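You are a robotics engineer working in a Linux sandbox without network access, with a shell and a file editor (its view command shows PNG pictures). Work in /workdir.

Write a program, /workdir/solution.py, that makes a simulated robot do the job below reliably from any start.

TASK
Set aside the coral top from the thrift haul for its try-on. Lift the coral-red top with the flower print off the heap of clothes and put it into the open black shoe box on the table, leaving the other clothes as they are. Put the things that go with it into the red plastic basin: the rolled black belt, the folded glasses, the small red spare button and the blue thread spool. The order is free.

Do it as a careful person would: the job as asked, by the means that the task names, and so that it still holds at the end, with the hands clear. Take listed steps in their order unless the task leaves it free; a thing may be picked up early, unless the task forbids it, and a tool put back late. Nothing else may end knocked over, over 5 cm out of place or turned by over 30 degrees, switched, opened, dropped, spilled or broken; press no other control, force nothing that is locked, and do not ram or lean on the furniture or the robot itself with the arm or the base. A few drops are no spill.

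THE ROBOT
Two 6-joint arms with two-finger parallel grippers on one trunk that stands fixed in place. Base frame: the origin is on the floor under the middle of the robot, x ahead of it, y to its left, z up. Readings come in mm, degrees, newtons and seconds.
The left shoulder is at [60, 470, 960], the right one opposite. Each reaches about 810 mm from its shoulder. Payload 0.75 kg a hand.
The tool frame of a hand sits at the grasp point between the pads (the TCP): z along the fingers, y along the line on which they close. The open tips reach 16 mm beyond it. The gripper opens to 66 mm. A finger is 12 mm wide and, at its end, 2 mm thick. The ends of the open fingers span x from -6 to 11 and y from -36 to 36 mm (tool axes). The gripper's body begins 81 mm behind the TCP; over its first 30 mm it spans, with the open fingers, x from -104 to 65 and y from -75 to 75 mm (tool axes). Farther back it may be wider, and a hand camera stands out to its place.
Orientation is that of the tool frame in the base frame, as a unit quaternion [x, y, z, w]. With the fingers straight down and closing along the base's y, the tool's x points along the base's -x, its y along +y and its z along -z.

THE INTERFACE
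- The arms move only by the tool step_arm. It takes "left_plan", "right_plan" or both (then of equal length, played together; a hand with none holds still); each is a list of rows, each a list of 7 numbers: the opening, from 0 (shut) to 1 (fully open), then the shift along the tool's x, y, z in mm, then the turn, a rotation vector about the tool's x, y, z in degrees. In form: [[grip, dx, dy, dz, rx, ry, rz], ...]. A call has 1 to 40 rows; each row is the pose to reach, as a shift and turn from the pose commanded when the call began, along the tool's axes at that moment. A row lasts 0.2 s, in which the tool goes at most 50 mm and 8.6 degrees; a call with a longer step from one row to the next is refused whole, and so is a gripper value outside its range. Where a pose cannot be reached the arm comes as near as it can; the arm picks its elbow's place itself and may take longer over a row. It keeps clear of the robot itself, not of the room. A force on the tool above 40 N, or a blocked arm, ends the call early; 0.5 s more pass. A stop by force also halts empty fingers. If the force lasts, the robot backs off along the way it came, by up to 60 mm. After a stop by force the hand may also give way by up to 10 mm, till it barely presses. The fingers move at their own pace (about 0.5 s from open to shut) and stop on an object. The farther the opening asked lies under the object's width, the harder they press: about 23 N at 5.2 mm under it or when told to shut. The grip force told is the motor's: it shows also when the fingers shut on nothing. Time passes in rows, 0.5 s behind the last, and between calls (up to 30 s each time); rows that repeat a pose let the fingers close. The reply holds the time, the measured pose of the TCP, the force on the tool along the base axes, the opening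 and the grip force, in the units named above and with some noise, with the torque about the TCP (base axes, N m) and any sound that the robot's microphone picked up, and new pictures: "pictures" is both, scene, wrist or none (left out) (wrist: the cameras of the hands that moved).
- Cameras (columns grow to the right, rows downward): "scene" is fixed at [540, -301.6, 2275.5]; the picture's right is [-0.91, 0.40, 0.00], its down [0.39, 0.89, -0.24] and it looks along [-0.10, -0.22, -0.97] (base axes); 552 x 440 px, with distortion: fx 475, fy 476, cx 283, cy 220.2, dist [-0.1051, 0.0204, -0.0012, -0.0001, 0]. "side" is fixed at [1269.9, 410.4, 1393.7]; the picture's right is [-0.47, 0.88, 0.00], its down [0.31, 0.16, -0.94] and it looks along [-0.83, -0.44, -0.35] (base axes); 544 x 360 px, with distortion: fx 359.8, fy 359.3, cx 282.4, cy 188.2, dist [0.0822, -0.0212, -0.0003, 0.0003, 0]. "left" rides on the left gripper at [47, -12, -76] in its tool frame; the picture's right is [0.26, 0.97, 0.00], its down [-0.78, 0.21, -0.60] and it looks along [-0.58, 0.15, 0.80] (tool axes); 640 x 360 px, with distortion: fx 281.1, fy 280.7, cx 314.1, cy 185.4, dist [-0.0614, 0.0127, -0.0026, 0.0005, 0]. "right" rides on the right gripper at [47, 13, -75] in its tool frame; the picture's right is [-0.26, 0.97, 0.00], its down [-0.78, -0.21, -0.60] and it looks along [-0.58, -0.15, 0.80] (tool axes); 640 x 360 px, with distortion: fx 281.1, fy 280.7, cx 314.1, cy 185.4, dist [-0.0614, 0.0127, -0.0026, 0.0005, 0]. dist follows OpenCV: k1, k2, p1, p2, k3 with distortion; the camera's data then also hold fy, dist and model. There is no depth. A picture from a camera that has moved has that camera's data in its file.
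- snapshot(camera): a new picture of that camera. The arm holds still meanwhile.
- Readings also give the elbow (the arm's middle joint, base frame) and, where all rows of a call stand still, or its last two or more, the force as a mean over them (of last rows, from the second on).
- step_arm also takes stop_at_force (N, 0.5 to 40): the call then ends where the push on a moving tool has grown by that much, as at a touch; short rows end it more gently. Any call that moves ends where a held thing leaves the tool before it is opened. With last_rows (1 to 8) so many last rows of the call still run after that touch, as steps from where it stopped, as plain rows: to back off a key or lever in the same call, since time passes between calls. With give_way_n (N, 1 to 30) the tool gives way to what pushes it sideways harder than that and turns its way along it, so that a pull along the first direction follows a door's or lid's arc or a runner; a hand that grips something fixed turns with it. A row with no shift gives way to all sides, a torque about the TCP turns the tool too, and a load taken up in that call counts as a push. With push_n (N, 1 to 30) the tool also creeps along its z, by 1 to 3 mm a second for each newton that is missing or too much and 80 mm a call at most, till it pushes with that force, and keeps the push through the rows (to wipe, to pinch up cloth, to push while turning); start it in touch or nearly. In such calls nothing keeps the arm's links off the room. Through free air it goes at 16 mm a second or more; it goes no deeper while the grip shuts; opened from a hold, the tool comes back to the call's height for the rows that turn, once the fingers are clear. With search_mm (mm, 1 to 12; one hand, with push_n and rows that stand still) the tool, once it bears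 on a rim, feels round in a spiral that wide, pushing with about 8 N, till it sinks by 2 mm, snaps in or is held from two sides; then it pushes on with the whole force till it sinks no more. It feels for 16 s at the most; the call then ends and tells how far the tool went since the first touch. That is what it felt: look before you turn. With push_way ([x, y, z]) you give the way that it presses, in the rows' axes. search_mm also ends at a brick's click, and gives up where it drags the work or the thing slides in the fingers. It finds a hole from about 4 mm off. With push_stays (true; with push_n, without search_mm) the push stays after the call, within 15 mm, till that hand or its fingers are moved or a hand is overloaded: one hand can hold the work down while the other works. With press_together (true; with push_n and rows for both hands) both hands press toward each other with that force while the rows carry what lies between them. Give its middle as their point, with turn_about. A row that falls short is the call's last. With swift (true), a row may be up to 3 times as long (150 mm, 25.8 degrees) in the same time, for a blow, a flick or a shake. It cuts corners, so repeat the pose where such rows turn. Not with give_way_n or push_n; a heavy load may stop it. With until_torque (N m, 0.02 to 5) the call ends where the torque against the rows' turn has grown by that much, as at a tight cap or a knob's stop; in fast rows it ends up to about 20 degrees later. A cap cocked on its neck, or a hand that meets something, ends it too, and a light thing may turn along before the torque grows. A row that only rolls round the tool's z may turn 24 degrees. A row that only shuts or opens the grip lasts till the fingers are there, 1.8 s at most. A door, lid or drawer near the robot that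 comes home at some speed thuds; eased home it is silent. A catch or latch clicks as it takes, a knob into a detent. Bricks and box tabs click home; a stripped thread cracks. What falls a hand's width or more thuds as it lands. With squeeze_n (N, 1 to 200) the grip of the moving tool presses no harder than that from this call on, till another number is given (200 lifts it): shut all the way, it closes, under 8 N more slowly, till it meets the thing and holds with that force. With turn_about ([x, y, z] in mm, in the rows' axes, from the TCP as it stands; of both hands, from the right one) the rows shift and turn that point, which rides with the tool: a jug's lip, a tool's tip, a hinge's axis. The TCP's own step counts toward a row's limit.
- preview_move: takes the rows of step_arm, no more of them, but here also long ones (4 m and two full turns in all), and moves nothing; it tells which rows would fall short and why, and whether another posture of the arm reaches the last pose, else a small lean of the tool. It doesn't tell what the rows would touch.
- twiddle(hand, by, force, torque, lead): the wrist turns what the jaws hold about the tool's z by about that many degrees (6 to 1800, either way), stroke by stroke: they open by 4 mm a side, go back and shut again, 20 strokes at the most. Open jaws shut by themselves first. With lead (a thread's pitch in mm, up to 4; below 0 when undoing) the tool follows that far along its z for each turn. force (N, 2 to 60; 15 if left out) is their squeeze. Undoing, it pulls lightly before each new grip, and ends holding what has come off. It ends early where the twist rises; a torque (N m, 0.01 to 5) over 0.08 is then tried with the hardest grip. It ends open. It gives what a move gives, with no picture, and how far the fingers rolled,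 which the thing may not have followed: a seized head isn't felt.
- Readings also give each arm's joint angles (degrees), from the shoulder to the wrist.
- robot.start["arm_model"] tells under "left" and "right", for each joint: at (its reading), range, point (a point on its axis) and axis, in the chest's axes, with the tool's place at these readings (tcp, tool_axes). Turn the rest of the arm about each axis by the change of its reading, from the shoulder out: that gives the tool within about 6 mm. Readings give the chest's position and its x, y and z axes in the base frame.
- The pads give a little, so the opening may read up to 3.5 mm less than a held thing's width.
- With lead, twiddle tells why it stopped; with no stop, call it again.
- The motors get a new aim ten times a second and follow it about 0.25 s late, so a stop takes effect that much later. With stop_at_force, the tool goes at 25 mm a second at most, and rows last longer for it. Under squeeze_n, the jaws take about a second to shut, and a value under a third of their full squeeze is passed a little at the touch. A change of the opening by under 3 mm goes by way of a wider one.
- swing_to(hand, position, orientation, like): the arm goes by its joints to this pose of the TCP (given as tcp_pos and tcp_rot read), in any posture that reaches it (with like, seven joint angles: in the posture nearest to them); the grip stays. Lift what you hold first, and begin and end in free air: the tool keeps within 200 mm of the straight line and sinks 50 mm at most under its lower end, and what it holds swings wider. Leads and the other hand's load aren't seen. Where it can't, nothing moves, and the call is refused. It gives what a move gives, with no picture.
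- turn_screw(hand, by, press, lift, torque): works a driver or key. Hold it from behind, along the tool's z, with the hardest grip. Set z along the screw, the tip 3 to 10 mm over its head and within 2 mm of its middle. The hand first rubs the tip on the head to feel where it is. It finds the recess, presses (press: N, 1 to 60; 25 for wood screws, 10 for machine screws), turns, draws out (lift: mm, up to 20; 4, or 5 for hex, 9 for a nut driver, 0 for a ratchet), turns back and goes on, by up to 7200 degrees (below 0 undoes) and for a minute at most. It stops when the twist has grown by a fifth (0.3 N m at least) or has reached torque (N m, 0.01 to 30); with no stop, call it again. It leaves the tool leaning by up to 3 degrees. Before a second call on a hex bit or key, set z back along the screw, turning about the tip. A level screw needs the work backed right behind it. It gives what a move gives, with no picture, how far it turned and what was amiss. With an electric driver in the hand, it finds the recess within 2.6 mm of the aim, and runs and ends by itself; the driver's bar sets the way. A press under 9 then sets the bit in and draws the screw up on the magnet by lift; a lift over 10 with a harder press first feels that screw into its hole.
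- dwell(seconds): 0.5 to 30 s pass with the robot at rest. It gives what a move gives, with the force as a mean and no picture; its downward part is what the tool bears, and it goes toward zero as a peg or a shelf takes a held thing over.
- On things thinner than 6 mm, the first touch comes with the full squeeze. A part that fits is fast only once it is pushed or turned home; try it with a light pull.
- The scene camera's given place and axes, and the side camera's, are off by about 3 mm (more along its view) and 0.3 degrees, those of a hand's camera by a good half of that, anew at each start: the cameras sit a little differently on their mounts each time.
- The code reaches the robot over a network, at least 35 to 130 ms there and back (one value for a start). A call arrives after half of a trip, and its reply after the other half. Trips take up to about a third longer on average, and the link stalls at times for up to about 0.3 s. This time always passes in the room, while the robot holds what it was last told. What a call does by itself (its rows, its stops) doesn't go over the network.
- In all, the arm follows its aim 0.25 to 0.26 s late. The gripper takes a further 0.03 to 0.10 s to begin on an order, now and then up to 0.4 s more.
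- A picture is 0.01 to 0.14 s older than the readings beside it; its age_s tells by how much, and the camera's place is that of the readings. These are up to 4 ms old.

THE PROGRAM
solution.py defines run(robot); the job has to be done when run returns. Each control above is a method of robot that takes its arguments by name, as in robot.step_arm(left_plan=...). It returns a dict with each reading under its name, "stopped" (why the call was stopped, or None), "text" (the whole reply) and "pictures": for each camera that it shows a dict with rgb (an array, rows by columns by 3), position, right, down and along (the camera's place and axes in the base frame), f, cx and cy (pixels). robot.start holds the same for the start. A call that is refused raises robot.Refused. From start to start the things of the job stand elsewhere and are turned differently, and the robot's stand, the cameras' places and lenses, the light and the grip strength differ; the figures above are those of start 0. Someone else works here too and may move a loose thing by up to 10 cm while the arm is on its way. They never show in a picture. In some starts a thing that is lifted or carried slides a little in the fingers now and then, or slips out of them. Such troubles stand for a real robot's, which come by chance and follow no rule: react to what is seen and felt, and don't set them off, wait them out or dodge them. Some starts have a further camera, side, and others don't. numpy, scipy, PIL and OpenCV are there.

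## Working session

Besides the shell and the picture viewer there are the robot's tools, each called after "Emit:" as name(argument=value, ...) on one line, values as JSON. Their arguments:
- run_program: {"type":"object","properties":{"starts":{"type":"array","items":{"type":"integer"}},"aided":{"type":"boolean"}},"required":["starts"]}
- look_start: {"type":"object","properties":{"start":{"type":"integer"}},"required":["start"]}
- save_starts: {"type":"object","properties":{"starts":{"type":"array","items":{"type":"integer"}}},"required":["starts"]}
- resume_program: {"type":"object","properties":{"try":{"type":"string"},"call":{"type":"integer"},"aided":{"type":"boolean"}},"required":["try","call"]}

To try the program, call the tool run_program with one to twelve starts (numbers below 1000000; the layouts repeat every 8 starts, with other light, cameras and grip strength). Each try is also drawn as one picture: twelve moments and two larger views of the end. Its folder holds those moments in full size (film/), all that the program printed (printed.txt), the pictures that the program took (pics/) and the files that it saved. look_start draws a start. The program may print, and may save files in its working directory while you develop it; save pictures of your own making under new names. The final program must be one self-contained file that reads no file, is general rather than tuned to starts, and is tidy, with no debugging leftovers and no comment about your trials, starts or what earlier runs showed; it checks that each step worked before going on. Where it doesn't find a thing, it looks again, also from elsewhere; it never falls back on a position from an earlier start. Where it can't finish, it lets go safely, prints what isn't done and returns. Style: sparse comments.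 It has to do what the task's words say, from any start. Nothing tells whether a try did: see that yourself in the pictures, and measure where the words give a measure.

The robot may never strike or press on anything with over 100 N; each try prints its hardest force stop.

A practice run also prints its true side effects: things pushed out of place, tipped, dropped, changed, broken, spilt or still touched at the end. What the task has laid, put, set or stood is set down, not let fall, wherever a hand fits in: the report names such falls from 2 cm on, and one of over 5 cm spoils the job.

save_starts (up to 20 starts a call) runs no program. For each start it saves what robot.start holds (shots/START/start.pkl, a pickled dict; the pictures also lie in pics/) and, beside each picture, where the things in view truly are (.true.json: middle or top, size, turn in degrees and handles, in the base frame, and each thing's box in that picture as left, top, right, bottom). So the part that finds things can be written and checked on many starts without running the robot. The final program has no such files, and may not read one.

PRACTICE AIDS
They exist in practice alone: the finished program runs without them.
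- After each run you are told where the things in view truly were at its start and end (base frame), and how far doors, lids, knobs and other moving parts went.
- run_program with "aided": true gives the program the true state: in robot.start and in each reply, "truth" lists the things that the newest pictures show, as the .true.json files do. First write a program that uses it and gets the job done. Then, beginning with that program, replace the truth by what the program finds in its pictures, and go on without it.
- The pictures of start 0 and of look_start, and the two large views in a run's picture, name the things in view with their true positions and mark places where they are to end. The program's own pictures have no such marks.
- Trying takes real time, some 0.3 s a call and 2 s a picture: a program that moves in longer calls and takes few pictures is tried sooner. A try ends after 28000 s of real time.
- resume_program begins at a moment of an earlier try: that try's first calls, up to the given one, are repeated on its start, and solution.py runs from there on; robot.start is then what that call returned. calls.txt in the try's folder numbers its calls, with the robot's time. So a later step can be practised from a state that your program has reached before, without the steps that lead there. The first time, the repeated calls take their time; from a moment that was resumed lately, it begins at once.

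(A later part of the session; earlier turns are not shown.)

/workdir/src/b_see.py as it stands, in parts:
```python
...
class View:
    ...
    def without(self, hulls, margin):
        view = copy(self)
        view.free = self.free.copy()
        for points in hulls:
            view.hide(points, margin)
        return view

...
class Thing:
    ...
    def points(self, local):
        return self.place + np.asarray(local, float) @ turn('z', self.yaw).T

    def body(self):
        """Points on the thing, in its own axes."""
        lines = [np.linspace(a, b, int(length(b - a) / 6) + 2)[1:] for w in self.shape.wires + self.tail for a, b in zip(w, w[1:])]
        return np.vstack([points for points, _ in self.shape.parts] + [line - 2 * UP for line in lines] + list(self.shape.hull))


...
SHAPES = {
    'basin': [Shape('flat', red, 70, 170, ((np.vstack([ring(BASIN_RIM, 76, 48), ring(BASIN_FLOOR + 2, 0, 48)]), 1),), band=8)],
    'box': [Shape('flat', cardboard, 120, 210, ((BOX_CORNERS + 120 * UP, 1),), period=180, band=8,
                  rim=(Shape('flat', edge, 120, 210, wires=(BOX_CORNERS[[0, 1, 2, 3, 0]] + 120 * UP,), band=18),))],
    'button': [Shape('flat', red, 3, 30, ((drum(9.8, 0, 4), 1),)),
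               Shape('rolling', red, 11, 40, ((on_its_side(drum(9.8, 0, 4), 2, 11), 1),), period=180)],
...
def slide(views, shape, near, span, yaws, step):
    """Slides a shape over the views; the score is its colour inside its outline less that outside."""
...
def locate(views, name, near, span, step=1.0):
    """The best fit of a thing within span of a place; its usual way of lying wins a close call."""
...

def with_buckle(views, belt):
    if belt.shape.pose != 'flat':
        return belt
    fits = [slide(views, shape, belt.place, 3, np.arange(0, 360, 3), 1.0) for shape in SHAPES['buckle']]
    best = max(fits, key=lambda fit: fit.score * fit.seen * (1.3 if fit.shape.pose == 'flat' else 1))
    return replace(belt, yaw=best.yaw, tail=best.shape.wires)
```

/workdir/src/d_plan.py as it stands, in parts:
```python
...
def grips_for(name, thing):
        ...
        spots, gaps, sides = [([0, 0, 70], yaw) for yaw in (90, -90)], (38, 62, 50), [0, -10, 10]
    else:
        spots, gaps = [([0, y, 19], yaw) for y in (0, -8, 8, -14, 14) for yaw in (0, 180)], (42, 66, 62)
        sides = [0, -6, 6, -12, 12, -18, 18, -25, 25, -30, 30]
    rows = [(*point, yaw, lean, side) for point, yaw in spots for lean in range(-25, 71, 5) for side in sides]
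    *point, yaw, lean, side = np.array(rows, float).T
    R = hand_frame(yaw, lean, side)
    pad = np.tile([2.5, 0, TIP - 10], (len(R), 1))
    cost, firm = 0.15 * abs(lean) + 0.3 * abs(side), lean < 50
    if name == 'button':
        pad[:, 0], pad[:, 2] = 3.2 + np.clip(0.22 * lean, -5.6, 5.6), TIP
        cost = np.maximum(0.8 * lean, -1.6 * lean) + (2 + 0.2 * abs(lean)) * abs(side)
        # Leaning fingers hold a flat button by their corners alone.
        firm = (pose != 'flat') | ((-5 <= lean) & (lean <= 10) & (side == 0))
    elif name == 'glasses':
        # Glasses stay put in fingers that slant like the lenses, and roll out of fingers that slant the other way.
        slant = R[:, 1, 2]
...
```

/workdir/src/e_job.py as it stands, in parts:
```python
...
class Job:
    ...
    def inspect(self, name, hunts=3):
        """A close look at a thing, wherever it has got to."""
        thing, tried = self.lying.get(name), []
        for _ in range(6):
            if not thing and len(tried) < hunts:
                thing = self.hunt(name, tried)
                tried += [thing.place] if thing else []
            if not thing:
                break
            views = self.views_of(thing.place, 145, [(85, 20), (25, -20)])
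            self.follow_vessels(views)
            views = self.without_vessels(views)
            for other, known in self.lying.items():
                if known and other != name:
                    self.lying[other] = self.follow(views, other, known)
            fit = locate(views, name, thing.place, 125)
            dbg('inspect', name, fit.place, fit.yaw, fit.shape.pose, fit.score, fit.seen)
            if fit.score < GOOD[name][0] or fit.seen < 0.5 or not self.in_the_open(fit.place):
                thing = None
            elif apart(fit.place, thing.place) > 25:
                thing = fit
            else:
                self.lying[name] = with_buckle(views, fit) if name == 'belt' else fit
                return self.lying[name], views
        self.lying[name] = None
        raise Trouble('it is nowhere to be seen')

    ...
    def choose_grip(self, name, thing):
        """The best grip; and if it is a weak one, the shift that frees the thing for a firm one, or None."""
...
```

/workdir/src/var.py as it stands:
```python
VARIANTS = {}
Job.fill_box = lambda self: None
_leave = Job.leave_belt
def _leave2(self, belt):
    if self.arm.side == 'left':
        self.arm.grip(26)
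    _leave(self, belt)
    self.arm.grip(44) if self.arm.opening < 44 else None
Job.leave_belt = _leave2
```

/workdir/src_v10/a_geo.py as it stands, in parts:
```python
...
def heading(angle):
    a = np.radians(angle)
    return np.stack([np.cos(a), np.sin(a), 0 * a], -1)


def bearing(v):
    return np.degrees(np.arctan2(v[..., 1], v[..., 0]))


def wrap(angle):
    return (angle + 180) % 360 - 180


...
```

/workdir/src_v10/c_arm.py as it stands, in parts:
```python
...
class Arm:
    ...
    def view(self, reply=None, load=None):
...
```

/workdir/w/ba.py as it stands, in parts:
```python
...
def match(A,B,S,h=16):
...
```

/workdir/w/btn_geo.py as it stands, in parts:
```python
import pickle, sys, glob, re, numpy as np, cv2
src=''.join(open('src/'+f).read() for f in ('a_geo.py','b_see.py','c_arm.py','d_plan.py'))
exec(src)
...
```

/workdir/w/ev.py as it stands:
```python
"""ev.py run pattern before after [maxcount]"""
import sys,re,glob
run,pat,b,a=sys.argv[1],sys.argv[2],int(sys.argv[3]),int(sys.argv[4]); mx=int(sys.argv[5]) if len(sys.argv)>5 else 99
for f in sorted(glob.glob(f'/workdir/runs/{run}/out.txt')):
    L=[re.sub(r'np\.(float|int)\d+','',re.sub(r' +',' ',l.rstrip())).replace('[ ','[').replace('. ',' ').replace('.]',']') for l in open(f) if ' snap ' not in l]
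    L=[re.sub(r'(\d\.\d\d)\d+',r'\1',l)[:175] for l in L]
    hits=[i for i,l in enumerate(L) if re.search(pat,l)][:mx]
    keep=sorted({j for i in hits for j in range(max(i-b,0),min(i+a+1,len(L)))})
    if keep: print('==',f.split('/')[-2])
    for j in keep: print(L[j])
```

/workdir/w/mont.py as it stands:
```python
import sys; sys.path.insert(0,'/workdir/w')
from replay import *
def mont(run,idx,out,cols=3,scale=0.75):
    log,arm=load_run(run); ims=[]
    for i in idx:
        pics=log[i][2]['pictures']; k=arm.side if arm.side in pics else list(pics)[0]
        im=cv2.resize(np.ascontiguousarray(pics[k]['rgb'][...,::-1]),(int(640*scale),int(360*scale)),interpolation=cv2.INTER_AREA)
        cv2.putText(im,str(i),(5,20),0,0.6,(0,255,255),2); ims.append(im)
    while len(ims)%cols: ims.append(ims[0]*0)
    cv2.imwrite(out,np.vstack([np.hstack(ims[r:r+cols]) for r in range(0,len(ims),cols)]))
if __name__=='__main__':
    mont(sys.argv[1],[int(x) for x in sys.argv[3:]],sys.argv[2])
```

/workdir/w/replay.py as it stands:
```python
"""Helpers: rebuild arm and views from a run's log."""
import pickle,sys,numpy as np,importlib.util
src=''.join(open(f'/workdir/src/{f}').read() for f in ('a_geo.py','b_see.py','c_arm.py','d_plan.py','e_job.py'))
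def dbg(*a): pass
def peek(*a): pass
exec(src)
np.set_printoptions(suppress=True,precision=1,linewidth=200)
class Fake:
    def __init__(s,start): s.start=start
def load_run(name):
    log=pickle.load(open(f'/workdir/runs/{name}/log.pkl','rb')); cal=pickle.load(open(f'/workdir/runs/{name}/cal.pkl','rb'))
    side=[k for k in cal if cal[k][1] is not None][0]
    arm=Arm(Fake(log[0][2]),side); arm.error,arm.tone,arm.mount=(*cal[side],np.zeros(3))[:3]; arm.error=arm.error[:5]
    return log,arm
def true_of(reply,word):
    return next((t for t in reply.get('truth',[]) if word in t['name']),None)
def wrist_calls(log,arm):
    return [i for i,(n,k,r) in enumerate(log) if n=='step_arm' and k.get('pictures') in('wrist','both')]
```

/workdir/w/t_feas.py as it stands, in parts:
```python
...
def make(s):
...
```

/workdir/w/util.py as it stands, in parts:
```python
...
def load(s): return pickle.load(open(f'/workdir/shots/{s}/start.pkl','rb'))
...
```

```bash
cd /workdir && python3 w/ev.py '030_start*' 'PEEK (risen|left) button|^button:|^leave|^touch' 0 0 60 | cut -c1-120; python3 w/ev.py 030_start263 'belt' 1 1 40
```

```text
== 030_start256
touch [0.5 0.3 -0.8]
 PEEK risen button:[627, -614, 762] y97.0 t0 z[760.0, 764.0]
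touch [1.7 -0.3 -0.2]
 PEEK left button:[601, -766, 766] y8.0 t0 z[764.0, 768.0] basin:[573, -743, 798] y-135.0 t0 z[760.0, 836.0]
leave 0.38 0.13 [-0.7 -0.9 24.9]
== 030_start259
touch [0.9 0 -1 ]
 PEEK risen button:[516, 619, 762] y20.0 t0 z[760.0, 764.0]
touch [-0.2 -0.2 -0.6]
 PEEK left button:[668, 682, 766] y-58.0 t0 z[764.0, 768.0] basin:[672, 644, 798] y-45.0 t0 z[760.0, 836.0]
leave 0.32 0.44 [-0.6 0.6 21.5]
leave 0.31 0.41 [-1.2 -1.1 19.5]
leave 0.43 0.20 [0.4 -2.4 21.8]
== 030_start261
touch [2 0.1 -1 ]
 PEEK risen button:[551, -582, 762] y-94.0 t0 z[760.0, 764.0]
touch [-0.7 0.8 -0.3]
 PEEK left button:[591, -772, 766] y-173.0 t0 z[764.0, 768.0] basin:[573, -743, 798] y-135.0 t0 z[760.0, 836.0]
leave 0.73 0.21 [0.8 0.4 22.8]
== 030_start263
touch [1.3 -0.3 0.3]
 PEEK risen button:[626, -620, 762] y31.0 t0 z[760.0, 764.0]
touch [-0.7 3 0.5]
 PEEK left button:[605, -719, 766] y-8.0 t0 z[764.0, 768.0] basin:[573, -743, 798] y-135.0 t0 z[760.0, 836.0]
leave 0.37 0.19 [-2.5 0.8 17.7]
== 030_start264
touch [1.1 1.3 -0.2]
 PEEK risen button:[627, -612, 762] y96.0 t0 z[760.0, 764.0]
touch [-0.4 -1.1 0.3]
 PEEK left button:[602, -765, 766] y26.0 t0 z[764.0, 768.0] basin:[573, -743, 798] y-135.0 t0 z[760.0, 836.0]
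leave 0.34 0.11 [-0.3 0.5 23 ]
== 030_start269
touch [0.3 -0.1 -0.7]
 PEEK risen button:[558, -585, 762] y-94.0 t0 z[760.0, 764.0]
touch [-0.2 -0.9 -0.3]
 PEEK left button:[602, -717, 766] y-124.0 t0 z[764.0, 768.0] basin:[573, -743, 798] y-135.0 t0 z[760.0, 836.0]
leave 0.49 0.17 [-0 -0 22.5]
== 030_start271
touch [-1.1 0.8 0.2]
 PEEK risen button:[623, -616, 762] y33.0 t0 z[760.0, 764.0]
touch [3.3 1.1 0.2]
 PEEK left button:[573, -782, 766] y-100.0 t0 z[764.0, 768.0] basin:[573, -743, 798] y-135.0 t0 z[760.0, 836.0]
leave 0.29 0.10 [-0 0.3 20.3]
== 030_start272
touch [-2.1 -0.8 -0.7]
 PEEK risen button:[627, -611, 762] y100.0 t0 z[760.0, 764.0]
touch [-1.3 1.2 -1 ]
 PEEK left button:[598, -765, 766] y28.0 t0 z[764.0, 768.0] basin:[573, -743, 798] y-135.0 t0 z[760.0, 836.0]
leave 0.34 0.19 [-2.3 0.5 19.7]
== 030_start263
spot button (array([659.5, -635 , 760 ]), 0, 'flat', (0.73), (4.39))
spot belt (array([565.2, -427.1, 760 ]), 0, 'flat', (0.75), (4.48))
spot spool (array([665.9, -517 , 760 ]), 0, 'flat', (0.64), (4.97))
basin still [1 -2.6 0 ] 0.53 1.20
inspect belt [565.3 -426.9 760 ] 0 flat 0.74 1.88
plan belt pick 1.60 [1.7 499.8 794.5 3.4 9.4 -19.7] total 3.74 release [-13.5 -17.4 5 ] [-27.6 598.9 799.5 -7.1 -7 134.8]
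chosen belt [1.6] [True] 52 [1.7 499.8 794.5 3.4 9.4 -19.7] None
 #62 n9 t127 p=561,-456,842 miss=1.0,-0.7,-1.5 lag=2,2,2 F=-12,1,2 g=53.8/0
at grip [1.4 0.1 2 ]
 PEEK before grip belt:[583, -432, 779] y-24.0 t1 z[759.0, 798.0]
 #71 n1 t136 p=560,-455,795 miss= lag=4,1,8 F=5,-1,10 g=33.9/24
 PEEK gripped belt:[582, -438, 779] y-27.0 t1 z[759.0, 798.0]
 #73 n6 t139 p=561,-455,839 miss=1.1,-0.1,-1.1 lag=-4,1,-21 F=3,-0,1 g=0.6/0 STOP stopped in row 6 (right hand): the held thing left the tool; the commanded pose is now the me
belt: stopped in row 6 (right hand): the held thing left the tool; the commanded pose is now the measured one
 #74 n1 t140 p=561,-454,839 miss= lag=-0,0,0 F=7,1,1 g=29.7/0
basin still [0.5 -0.5 0 ] 0.49 1.22
inspect belt [560.5 -432.5 760 ] 0 flat 0.71 1.79
plan belt pick 1.57 [1 496.5 794.5 2.8 9.6 -16 ] total 3.71 release [-13.5 -17.4 5 ] [-27.6 598.9 799.5 -7.1 -7 134.8]
chosen belt [1.6] [True] 52 [1 496.5 794.5 2.8 9.6 -16 ] None
 #81 n8 t153 p=555,-462,840 miss=-1.7,-0.3,-3.6 lag=-1,-1,-2 F=3,-1,6 g=51.5/0
at grip [-2 -0 -1.3]
 PEEK before grip belt:[578, -436, 779] y-19.0 t1 z[759.0, 798.0]
 #88 n1 t160 p=555,-461,793 miss= lag=-4,-0,-4 F=-6,-2,7 g=33.9/25
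 PEEK gripped belt:[577, -443, 779] y-19.0 t1 z[759.0, 798.0]
 #90 n6 t162 p=551,-461,828 miss=-3.9,0.2,-9.8 lag=-10,0,-31 F=1,0,-11 g=33.0/22
 PEEK lifted belt:[572, -441, 812] y-17.0 t3 z[789.0, 835.0]
plan belt pick 1.57 [1.7 495.7 793.2 2.9 9.6 -16.7] total 4.78 release [-16.3 -14.8 5 ] [-28.3 595.7 798.2 -8.1 -5.8 125.5]
 #92 n35 t166 p=586,-579,856 miss=1.2,173.4,-37.2 lag=5,175,-41 F=9,-2,2 g=2.2/0 STOP stopped in row 18 (right hand): the held thing left the tool; the commanded pose is now t
belt: stopped in row 18 (right hand): the held thing left the tool; the commanded pose is now the measured one
 #93 n1 t167 p=585,-579,855 miss= lag=-0,1,-1 F=12,-3,2 g=30.2/0
basin still [0.2 1.5 0 ] 0.45 1.85
inspect belt [556.1 -544.9 760 ] 0 flat 0.65 1.53
 #100 n9 t180 p=473,-513,901 miss=-1.8,-0.8,-4.0 lag=-2,-2,-16 F=18,-1,-2 g=66.1/0
basin still [-0.5 1.7 0 ] 0.44 1.53
inspect belt [555.5 -543.8 760 ] 0 flat 0.68 1.86
plan belt pick 0.32 [-5.7 484.2 795 0 -0 38.7] total 2.12 release [10.3 19.5 5 ] [-27.8 566 800 0 -0 145 ]
chosen belt [0.3] [True] 52 [-5.7 484.2 795 0 -0 38.7] None
 #103 n13 t187 p=541,-519,842 miss=-1.1,-1.4,-2.1 lag=-1,-2,-2 F=2,-1,5 g=52.1/0
at grip [0.4 0.9 0.2]
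 PEEK before grip belt:[572, -539, 779] y9.0 t1 z[759.0, 799.0]
 #110 n1 t193 p=542,-517,794 miss= lag=-1,0,-3 F=-10,1,4 g=33.6/25
 PEEK gripped belt:[571, -540, 779] y8.0 t1 z[759.0, 798.0]
 #112 n6 t195 p=537,-516,829 miss=-4.3,0.4,-9.9 lag=-9,1,-29 F=1,-1,-11 g=33.6/23
 PEEK lifted belt:[566, -539, 813] y8.0 t1 z[793.0, 833.0]
plan belt pick 0.32 [-6.1 487.7 795.2 0 -0 39.1] total 2.12 release [10.3 19.5 5 ] [-27.3 569 800.2 0 -0 144.5]
 #114 n26 t201 p=564,-730,889 miss=-1.7,1.6,-6.2 lag=-3,3,-9 F=-22,11,-2 g=33.3/24
release [-1 1.6 -1 ] 0.0 [587.7 -722.8 765 ]
 PEEK down belt:[584, -704, 783] y92.0 t1 z[763.0, 803.0] basin:[594, -711, 798] y-118.0 t0 z[760.0, 836.0]
 #125 n1 t212 p=567,-729,798 miss= lag=-3,2,-8 F=2,-1,2 g=44.2/0
 #127 n9 t216 p=564,-728,890 miss=-0.2,1.0,-0.3 lag=-4,3,-33 F=2,-0,-8 g=44.2/0
 PEEK left belt:[584, -705, 783] y93.0 t1 z[763.0, 802.0] basin:[592, -712, 798] y-118.0 t0 z[760.0, 836.0]
 #129 n36 t224 p=581,-490,900 miss=-1.5,0.1,-4.9 lag=-3,-0,-27 F=24,-0,-1 g=66.1/0
spot button None
spot belt None
spot spool None
```

View /workdir/runs/030_start263/film.png

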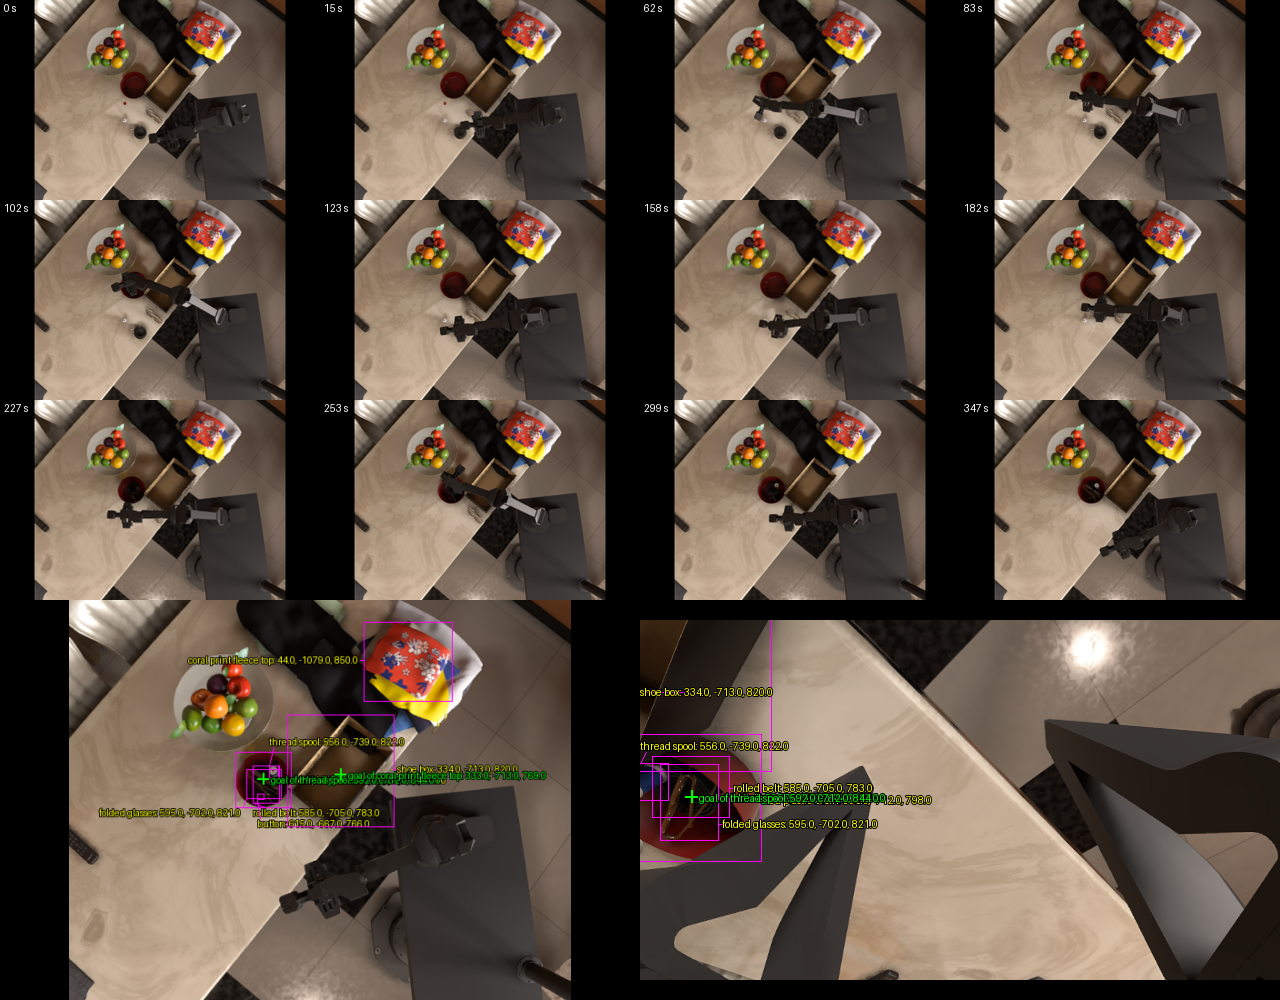

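```bash
cd /workdir && python3 w/ev.py 030_start263 '#11[3-9] |#12[0-4] ' 0 1 40; cat > w/t_buckle.py <<'E'
from replay import *
import re,glob
from multiprocessing import Pool
def cases(run):
    cv2.setNumThreads(1); out=[]
    try: log,arm=load_run(run)
    except Exception: return out
    L=open(f'/workdir/runs/{run}/out.txt').read().split('\n'); pics=[]
    for i,l in enumerate(L):
        m=re.match(r'  #(\d+) n',l)
        if m and log[int(m.group(1))][1].get('pictures')=='wrist': pics.append(int(m.group(1)))
        if l.startswith('inspect belt') and 'flat' in l and L[i+1].startswith('plan belt'):
            pl=np.array([float(x) for x in re.findall(r'-?\d+\.?\d*',l)[:3]])
            t=true_of(log[pics[-1]][2],'belt')
            if t is None: continue
            out.append((run,pics[-2:],[arm.view(log[k][2]) for k in pics[-2:]],pl,t))
    return out
if __name__=='__main__':
    runs=sorted(x.split('/')[-1] for p in sys.argv[1:] for x in glob.glob(f'/workdir/runs/{p}'))
    allc=[]
    for run in runs:
        for r,k,views,pl,t in cases(run):
            b=with_buckle(views,Thing(SHAPES['belt'][0],pl))
            fits=[slide(views,shape,pl,3,np.arange(0,360,3),1.0) for shape in SHAPES['buckle']]
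            print(r,k,'true',t['yaw'],t['tilt'],'err %.0f'%wrap(b.yaw-t['yaw']),'flat' if b.tail is SHAPES['buckle'][0].wires else 'TURNED',[(round(wrap(f.yaw-t['yaw'])),round(float(f.score),2),round(float(f.seen),2)) for f in fits])
            allc.append((r,k,views,pl,t))
    pickle.dump(allc,open('/workdir/w/buckle_cases.pkl','wb'))
E
cd w && time python3 t_buckle.py '02[5-9]_*' '030_*'
```

```text
== 030_start263
 #114 n26 t201 p=564,-730,889 miss=-1.7,1.6,-6.2 lag=-3,3,-9 F=-22,11,-2 g=33.3/24
box still [3.4 2.4 0 ] 0.40 1.32
 #117 n4 t203 p=564,-731,861 miss=-1.3,0.4,-5.4 lag=-1,2,-7 F=4,-1,3 g=33.3/24
 #118 n3 t204 p=564,-732,849 miss=-1.7,-0.6,-1.7 lag=-2,1,-5 F=3,-1,4 g=33.3/24
 #119 n3 t206 p=563,-732,836 miss=-2.5,-0.4,-2.8 lag=-2,-0,-5 F=2,-1,4 g=33.3/24
 #120 n3 t207 p=564,-732,824 miss=-1.7,-0.5,-3.7 lag=-4,-1,-9 F=-6,2,1 g=33.3/23
 #121 n3 t208 p=567,-731,813 miss=1.5,-0.3,1.3 lag=-4,-0,-7 F=-7,2,3 g=33.3/24
 #122 n3 t209 p=564,-730,804 miss=-1.1,1.1,-2.6 lag=-3,-1,-5 F=3,-3,5 g=33.3/24
 #123 n2 t210 p=565,-730,799 miss=-1.0,1.6,-1.0 lag=-5,1,-6 F=-20,9,4 g=33.3/23
release [-1 1.6 -1 ] 0.0 [587.7 -722.8 765 ]
025_start0 [43, 44] true -38.0 1 err 5 flat [(5, 0.19, 2.0), (5, 0.1, 2.0)]
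025_start3 [64, 65] true 33.0 1 err 3 flat [(3, 0.42, 2.0), (3, 0.17, 2.0)]
025_start40 [63, 64] true -38.0 1 err 5 flat [(5, 0.21, 2.0), (2, 0.1, 2.0)]
025_start5 [67, 68] true -133.0 1 err 4 flat [(4, 0.2, 1.87), (-29, 0.08, 2.0)]
025_start63 [98, 99] true -24.0 1 err 6 flat [(6, 0.24, 2.0), (3, 0.13, 2.0)]
025_start7 [63, 64] true -24.0 1 err 6 flat [(6, 0.31, 2.0), (3, 0.16, 2.0)]
026_start200 [44, 45] true -38.0 1 err 5 flat [(5, 0.37, 2.0), (5, 0.18, 2.0)]
026_start201 [44, 45] true 119.0 1 err 1 flat [(1, 0.42, 1.75), (1, 0.11, 1.96)]
026_start202 [43, 44] true -155.0 1 err 2 flat [(2, 0.39, 1.9), (2, 0.08, 1.92)]
026_start204 [43, 44] true 94.0 1 err 5 flat [(5, 0.12, 1.53), (5, 0.08, 1.45)]
026_start205 [62, 63] true -133.0 1 err 4 flat [(4, 0.23, 1.99), (-26, 0.1, 2.0)]
026_start206 [43, 44] true -178.0 1 err 4 flat [(4, 0.47, 2.0), (1, 0.07, 2.0)]
026_start207 [60, 61] true -24.0 1 err 6 flat [(6, 0.3, 2.0), (3, 0.13, 2.0)]
026_start208 [43, 44] true -38.0 1 err 5 flat [(5, 0.34, 2.0), (2, 0.16, 2.0)]
026_start213 [62, 63] true -133.0 1 err 4 flat [(4, 0.21, 1.94), (-23, 0.09, 2.0)]
026_start215 [64, 65] true -24.0 1 err 6 flat [(6, 0.36, 2.0), (3, 0.17, 2.0)]
027_start215 [64, 65] true -24.0 1 err 6 flat [(6, 0.38, 2.0), (6, 0.17, 2.0)]
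027_start216 [45, 46] true -38.0 1 err 5 flat [(5, 0.28, 2.0), (2, 0.16, 2.0)]
027_start217 [43, 44] true 119.0 1 err 1 flat [(1, 0.37, 1.69), (4, 0.11, 1.92)]
027_start218 [44, 45] true -155.0 1 err 2 flat [(2, 0.31, 1.82), (2, 0.07, 1.88)]
027_start220 [48, 49] true 94.0 1 err 5 flat [(5, 0.18, 1.6), (2, 0.08, 1.51)]
027_start221 [63, 64] true -133.0 1 err 1 flat [(1, 0.2, 2.0), (-26, 0.07, 2.0)]
027_start223 [86, 87] true -24.0 1 err 6 flat [(6, 0.27, 2.0), (6, 0.15, 2.0)]
027_start224 [43, 44] true -38.0 1 err 5 flat [(5, 0.36, 2.0), (2, 0.18, 2.0)]
027_start229 [63, 64] true -133.0 1 err 4 flat [(4, 0.24, 1.97), (-26, 0.08, 2.0)]
027_start231 [65, 66] true -24.0 1 err 6 flat [(6, 0.38, 2.0), (3, 0.16, 2.0)]
028_start205 [62, 63] true -133.0 1 err 4 flat [(4, 0.22, 1.94), (-14, 0.09, 2.0)]
028_start205 [71, 72] true -129.0 1 err 6 flat [(6, 0.19, 1.94), (-24, 0.08, 2.0)]
028_start211 [62, 63] true 33.0 1 err 6 flat [(6, 0.41, 2.0), (3, 0.17, 2.0)]
028_start215 [59, 60] true -24.0 1 err 6 flat [(6, 0.37, 2.0), (3, 0.16, 2.0)]
028_start221 [61, 62] true -133.0 1 err 1 flat [(1, 0.2, 1.99), (-23, 0.06, 2.0)]
028_start232 [47, 48] true -38.0 1 err 5 flat [(5, 0.25, 2.0), (2, 0.15, 2.0)]
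028_start237 [63, 64] true -133.0 1 err 4 flat [(4, 0.26, 1.98), (-14, 0.09, 2.0)]
028_start239 [65, 66] true -24.0 1 err 6 flat [(6, 0.34, 2.0), (6, 0.15, 2.0)]
028_start240 [42, 43] true -38.0 1 err 5 flat [(5, 0.25, 2.0), (2, 0.15, 2.0)]
028_start245 [67, 68] true -133.0 1 err 4 flat [(4, 0.14, 1.9), (-23, 0.08, 2.0)]
028_start247 [51, 52] true -24.0 1 err 6 flat [(6, 0.28, 2.0), (3, 0.14, 2.0)]
029_start215 [65, 66] true -24.0 1 err 6 flat [(6, 0.37, 2.0), (6, 0.17, 2.0)]
029_start232 [65, 66] true -38.0 1 err 2 flat [(2, 0.24, 2.0), (2, 0.13, 2.0)]
029_start247 [67, 68] true -24.0 1 err 6 flat [(6, 0.28, 2.0), (6, 0.14, 2.0)]
029_start248 [71, 72] true -38.0 1 err 5 flat [(5, 0.27, 2.0), (5, 0.12, 2.0)]
029_start251 [92, 93] true 33.0 1 err 3 flat [(3, 0.32, 2.0), (3, 0.14, 2.0)]
029_start252 [101, 102] true 94.0 1 err 5 flat [(5, 0.14, 1.59), (5, 0.06, 1.5)]
030_start256 [60, 61] true -38.0 1 err 5 flat [(5, 0.29, 2.0), (5, 0.16, 2.0)]
030_start259 [59, 60] true 33.0 1 err 6 flat [(6, 0.4, 2.0), (3, 0.17, 2.0)]
030_start261 [60, 61] true -133.0 1 err 4 flat [(4, 0.18, 1.97), (-26, 0.11, 2.0)]
030_start263 [59, 60] true -24.0 1 err 6 flat [(6, 0.31, 2.0), (6, 0.14, 2.0)]
030_start263 [78, 79] true -19.0 1 err 4 flat [(4, 0.31, 2.0), (4, 0.16, 2.0)]
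030_start263 [100, 101] true 9.0 1 err -156 flat [(-156, 0.16, 1.98), (-162, 0.16, 2.0)]
030_start264 [61, 62] true -38.0 1 err 5 flat [(5, 0.38, 2.0), (2, 0.19, 2.0)]
030_start269 [59, 60] true -133.0 1 err 4 flat [(4, 0.22, 1.96), (-26, 0.08, 2.0)]
030_start271 [57, 58] true -24.0 1 err 6 flat [(6, 0.38, 2.0), (3, 0.16, 2.0)]
030_start271 [66, 67] true -39.0 1 err 6 flat [(6, 0.4, 2.0), (6, 0.2, 2.0)]
030_start272 [59, 60] true -38.0 1 err 5 flat [(5, 0.36, 2.0), (5, 0.18, 2.0)]
real	1m49.568s
user	1m46.314s
sys	0m2.910s
```

```bash
cd /workdir && python3 w/mont.py 030_start263 w/m1.png 100 101 109 111 113 124 && python3 w/ev.py '030_start*' 'PEEK (gripped|lifted|down) belt|^chosen belt' 1 0 40 | grep -v "^plan\|^release" | sed 's/miss.*g=/g=/; s/basin:.*//' | cut -c1-110
```

```text
== 030_start256
chosen belt [0] [True] 52 [8.3 551.6 795 0 -0 -5.3] None
 #71 n1 t126 p=605,-391,793 g=32.0/33
 PEEK gripped belt:[615, -374, 779] y-36.0 t1 z[759.0, 799.0]
 #73 n6 t128 p=604,-392,835 g=32.0/33
 PEEK lifted belt:[614, -375, 821] y-36.0 t0 z[801.0, 840.0]
 PEEK down belt:[549, -734, 783] y76.0 t1 z[764.0, 803.0] 
== 030_start259
chosen belt [2.6] [True] 52 [36.6 448.6 795.4 0.6 -15 2.4] None
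 #70 n1 t120 p=420,737,796 g=32.2/25
 PEEK gripped belt:[420, 767, 779] y36.0 t1 z[759.0, 798.0]
 #72 n6 t122 p=416,734,833 g=32.2/25
 PEEK lifted belt:[415, 764, 815] y36.0 t0 z[795.0, 834.0]
 PEEK down belt:[682, 657, 787] y-31.0 t1 z[766.0, 808.0] 
== 030_start261
chosen belt [2.3] [True] 52 [9 619.5 795.4 1.6 -14.9 6 ] None
 #72 n1 t126 p=674,-373,795 g=32.6/23
 PEEK gripped belt:[668, -411, 779] y-133.0 t1 z[759.0, 799.0]
 #74 n6 t128 p=673,-372,836 g=32.6/24
 PEEK lifted belt:[667, -411, 819] y-133.0 t1 z[799.0, 839.0]
 PEEK down belt:[555, -755, 785] y143.0 t0 z[766.0, 804.0] 
== 030_start263
chosen belt [1.6] [True] 52 [1.7 499.8 794.5 3.4 9.4 -19.7] None
 #71 n1 t136 p=560,-455,795 g=33.9/24
 PEEK gripped belt:[582, -438, 779] y-27.0 t1 z[759.0, 798.0]
chosen belt [1.6] [True] 52 [1 496.5 794.5 2.8 9.6 -16 ] None
 #88 n1 t160 p=555,-461,793 g=33.9/25
 PEEK gripped belt:[577, -443, 779] y-19.0 t1 z[759.0, 798.0]
 #90 n6 t162 p=551,-461,828 g=33.0/22
 PEEK lifted belt:[572, -441, 812] y-17.0 t3 z[789.0, 835.0]
chosen belt [0.3] [True] 52 [-5.7 484.2 795 0 -0 38.7] None
 #110 n1 t193 p=542,-517,794 g=33.6/25
 PEEK gripped belt:[571, -540, 779] y8.0 t1 z[759.0, 798.0]
 #112 n6 t195 p=537,-516,829 g=33.6/23
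 PEEK lifted belt:[566, -539, 813] y8.0 t1 z[793.0, 833.0]
 PEEK down belt:[584, -704, 783] y92.0 t1 z[763.0, 803.0] 
== 030_start264
chosen belt [0] [True] 52 [8.3 552.7 795 0 -0 -5.3] None
 #72 n1 t131 p=608,-390,796 g=31.9/25
 PEEK gripped belt:[617, -373, 779] y-37.0 t1 z[759.0, 798.0]
 #74 n6 t133 p=606,-390,838 g=31.9/24
 PEEK lifted belt:[615, -373, 821] y-37.0 t0 z[801.0, 841.0]
 PEEK down belt:[551, -740, 785] y83.0 t0 z[766.0, 805.0] 
== 030_start269
chosen belt [3.2] [True] 52 [8.3 603.9 795.3 6.8 -7.4 42.7] None
 #70 n1 t127 p=659,-382,796 g=32.0/28
 PEEK gripped belt:[667, -413, 779] y-133.0 t1 z[759.0, 799.0]
 #72 n6 t129 p=657,-382,835 g=32.0/28
 PEEK lifted belt:[666, -413, 818] y-133.0 t1 z[798.0, 838.0]
 PEEK down belt:[553, -751, 784] y123.0 t1 z[764.0, 803.0] 
== 030_start271
chosen belt [1.6] [True] 52 [1.7 500 794.5 3.4 9.4 -19.7] None
chosen belt [1] [True] 52 [2.1 473.4 794.8 2.9 4.1 -35.1] None
 #78 n1 t156 p=533,-451,795 g=32.3/33
 PEEK gripped belt:[530, -483, 779] y-38.0 t1 z[759.0, 799.0]
 #80 n6 t158 p=532,-451,834 g=32.3/33
 PEEK lifted belt:[529, -483, 818] y-37.0 t1 z[798.0, 838.0]
 PEEK down belt:[566, -722, 784] y-178.0 t1 z[763.0, 804.0] 
== 030_start272
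chosen belt [0] [True] 52 [8.4 552 795 0 -0 -5.4] None
 #70 n1 t140 p=606,-390,794 g=31.7/23
 PEEK gripped belt:[615, -372, 779] y-35.0 t1 z[759.0, 798.0]
 #72 n6 t142 p=603,-390,835 g=31.7/23
 PEEK lifted belt:[612, -372, 819] y-35.0 t0 z[800.0, 838.0]
 PEEK down belt:[560, -757, 785] y155.0 t0 z[766.0, 804.0] 
```

View /workdir/w/m1.png

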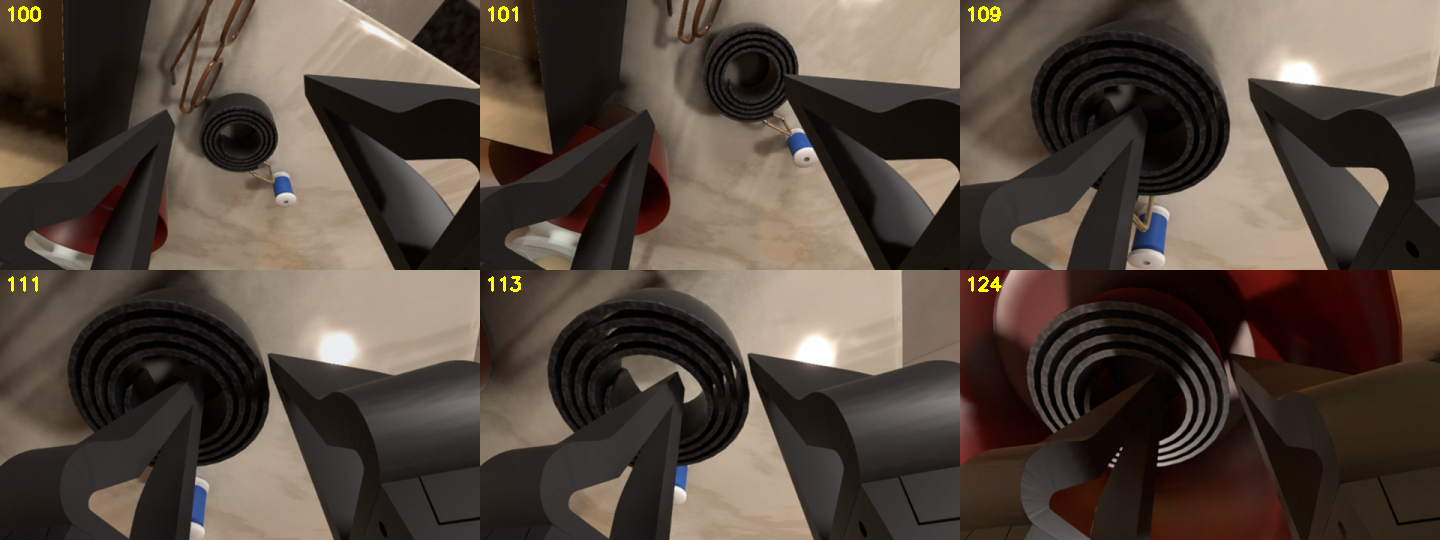

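```bash
cd /workdir && python3 - <<'E'
import sys; sys.path.insert(0,'w'); from ed import sub
sub('e_job.py','''                self.lying[name] = with_buckle(views, fit) if name == 'belt' else fit
''','''                self.lying[name] = with_buckle(views, fit, self.lying.get('glasses')) if name == 'belt' else fit
''')
sub('b_see.py','''def with_buckle(views, belt):
    if belt.shape.pose != 'flat':
        return belt
''','''def with_buckle(views, belt, glasses):
    """The belt with the buckle that stands out from it, for which the glasses' frame must not be taken."""
    if belt.shape.pose != 'flat':
        return belt
    views = [view.without([glasses.points(glasses.body())] if glasses else [], 4) for view in views]
''')
sub('d_plan.py','''    cost, firm = 0.15 * abs(lean) + 0.3 * abs(side), lean < 50''','''    cost, firm = (0.5 if name == 'belt' else 0.15) * abs(lean) + 0.3 * abs(side), lean < 50''')
E
cd w && python3 - <<'E'
from t_feas import *
cases=pickle.load(open('buckle_cases.pkl','rb')) if 0 else None
import t_buckle
for r,k,views,pl,t in t_buckle.cases('030_start263')+t_buckle.cases('030_start271'):
    g=locate(views,'glasses',np.array([462,-530,760.]),30)
    b=with_buckle(views,Thing(SHAPES['belt'][0],pl),g); print(r,k,round(g.score,2),wrap(b.yaw-t['yaw']),b.tail is SHAPES['buckle'][0].wires)
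for s in (0,9,10,3,12,5,14,7):
    job=make(s); t=job.lying['belt']; t=replace(t,place=t.place-16*heading(t.yaw),yaw=t.yaw+4.5,tail=SHAPES['buckle'][0].wires); job.lying.pop('button')
    replay.dbg=lambda *a: print(s,*a); g,sh=job.choose_grip('belt',t); print(s,'az',round(bearing(g.p[0])))
E
```

```text
030_start263 [59, 60] 0.68 6.0 True
030_start263 [78, 79] 0.69 4.0 True
030_start263 [100, 101] 0.62 3.0 True
030_start271 [57, 58] 0.67 6.0 True
030_start271 [66, 67] 0.6 6.0 True
0 plan belt pick 2.5977704789204923 [  9.5 534.6 795.    0.   -0.  137. ] total 3.717594697670492 release [10.3 19.4  5. ] [-28.1 562.5 800.    0.   -0.  145. ]
0 az -95
9 plan belt pick 0.6370258906285565 [ 34.4 498.2 795.    0.   -0.  -54.9] total 2.129616712147308 release [  0.4 -22.    5. ] [  1.7 572.  800.    0.   -0.    0.3]
9 az -59
10 plan belt pick 0.01587456761682049 [ 37.8 437.4 795.    0.   -0.   -8.3] total 1.2906304269918207 release [ -1.7 -21.9   5. ] [ -4.4 540.2 800.    0.   -0.  -35. ]
10 az -95
3 plan belt pick 7.551319375607922 [ 36.5 451.8 795.4   0.3 -15.    1. ] total 18.41157565572266 release [-2.3 21.9  8.3] [ 15.9 620.3 803.8 -10.6 -10.6 -45.1]
3 az -88
12 plan belt pick 0.1632584716933963 [ 35.5 441.7 795.    0.   -0.   27. ] total 2.2294823416820067 release [  0.4 -22.    5. ] [  1.7 573.1 800.    0.   -0.   -1.7]
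12 az 49
5 plan belt pick 7.502851666262004 [  8.2 605.2 795.3   6.9  -7.3  43.3] total 8.659141122112516 release [-10.3 -19.4   5. ] [-27.9 598.9 800.3  -5.7  -8.2 -35.1]
5 az -93
14 plan belt pick 0.007102317409824921 [ 36.9 545.6 795.    0.   -0.    5.6] total 1.47328226867594 release [  0.4 -22.    5. ] [  1.7 572.  800.    0.   -0.    0.3]
14 az -59
7 plan belt pick 0.04834077217174931 [  1.9 518.2 795.    0.   -0.   14.6] total 5.328840481027425 release [10.3 19.4  5. ] [-28.7 584.1 800.    0.   -0.    1.7]
7 az -49
```

```bash
cd /workdir && echo 'VARIANTS = {}' > src/var.py && ./build.sh a_geo.py b_see.py c_arm.py d_plan.py e_job.py dbg.py var.py && cp -r src src_v11
```

```text
built
```

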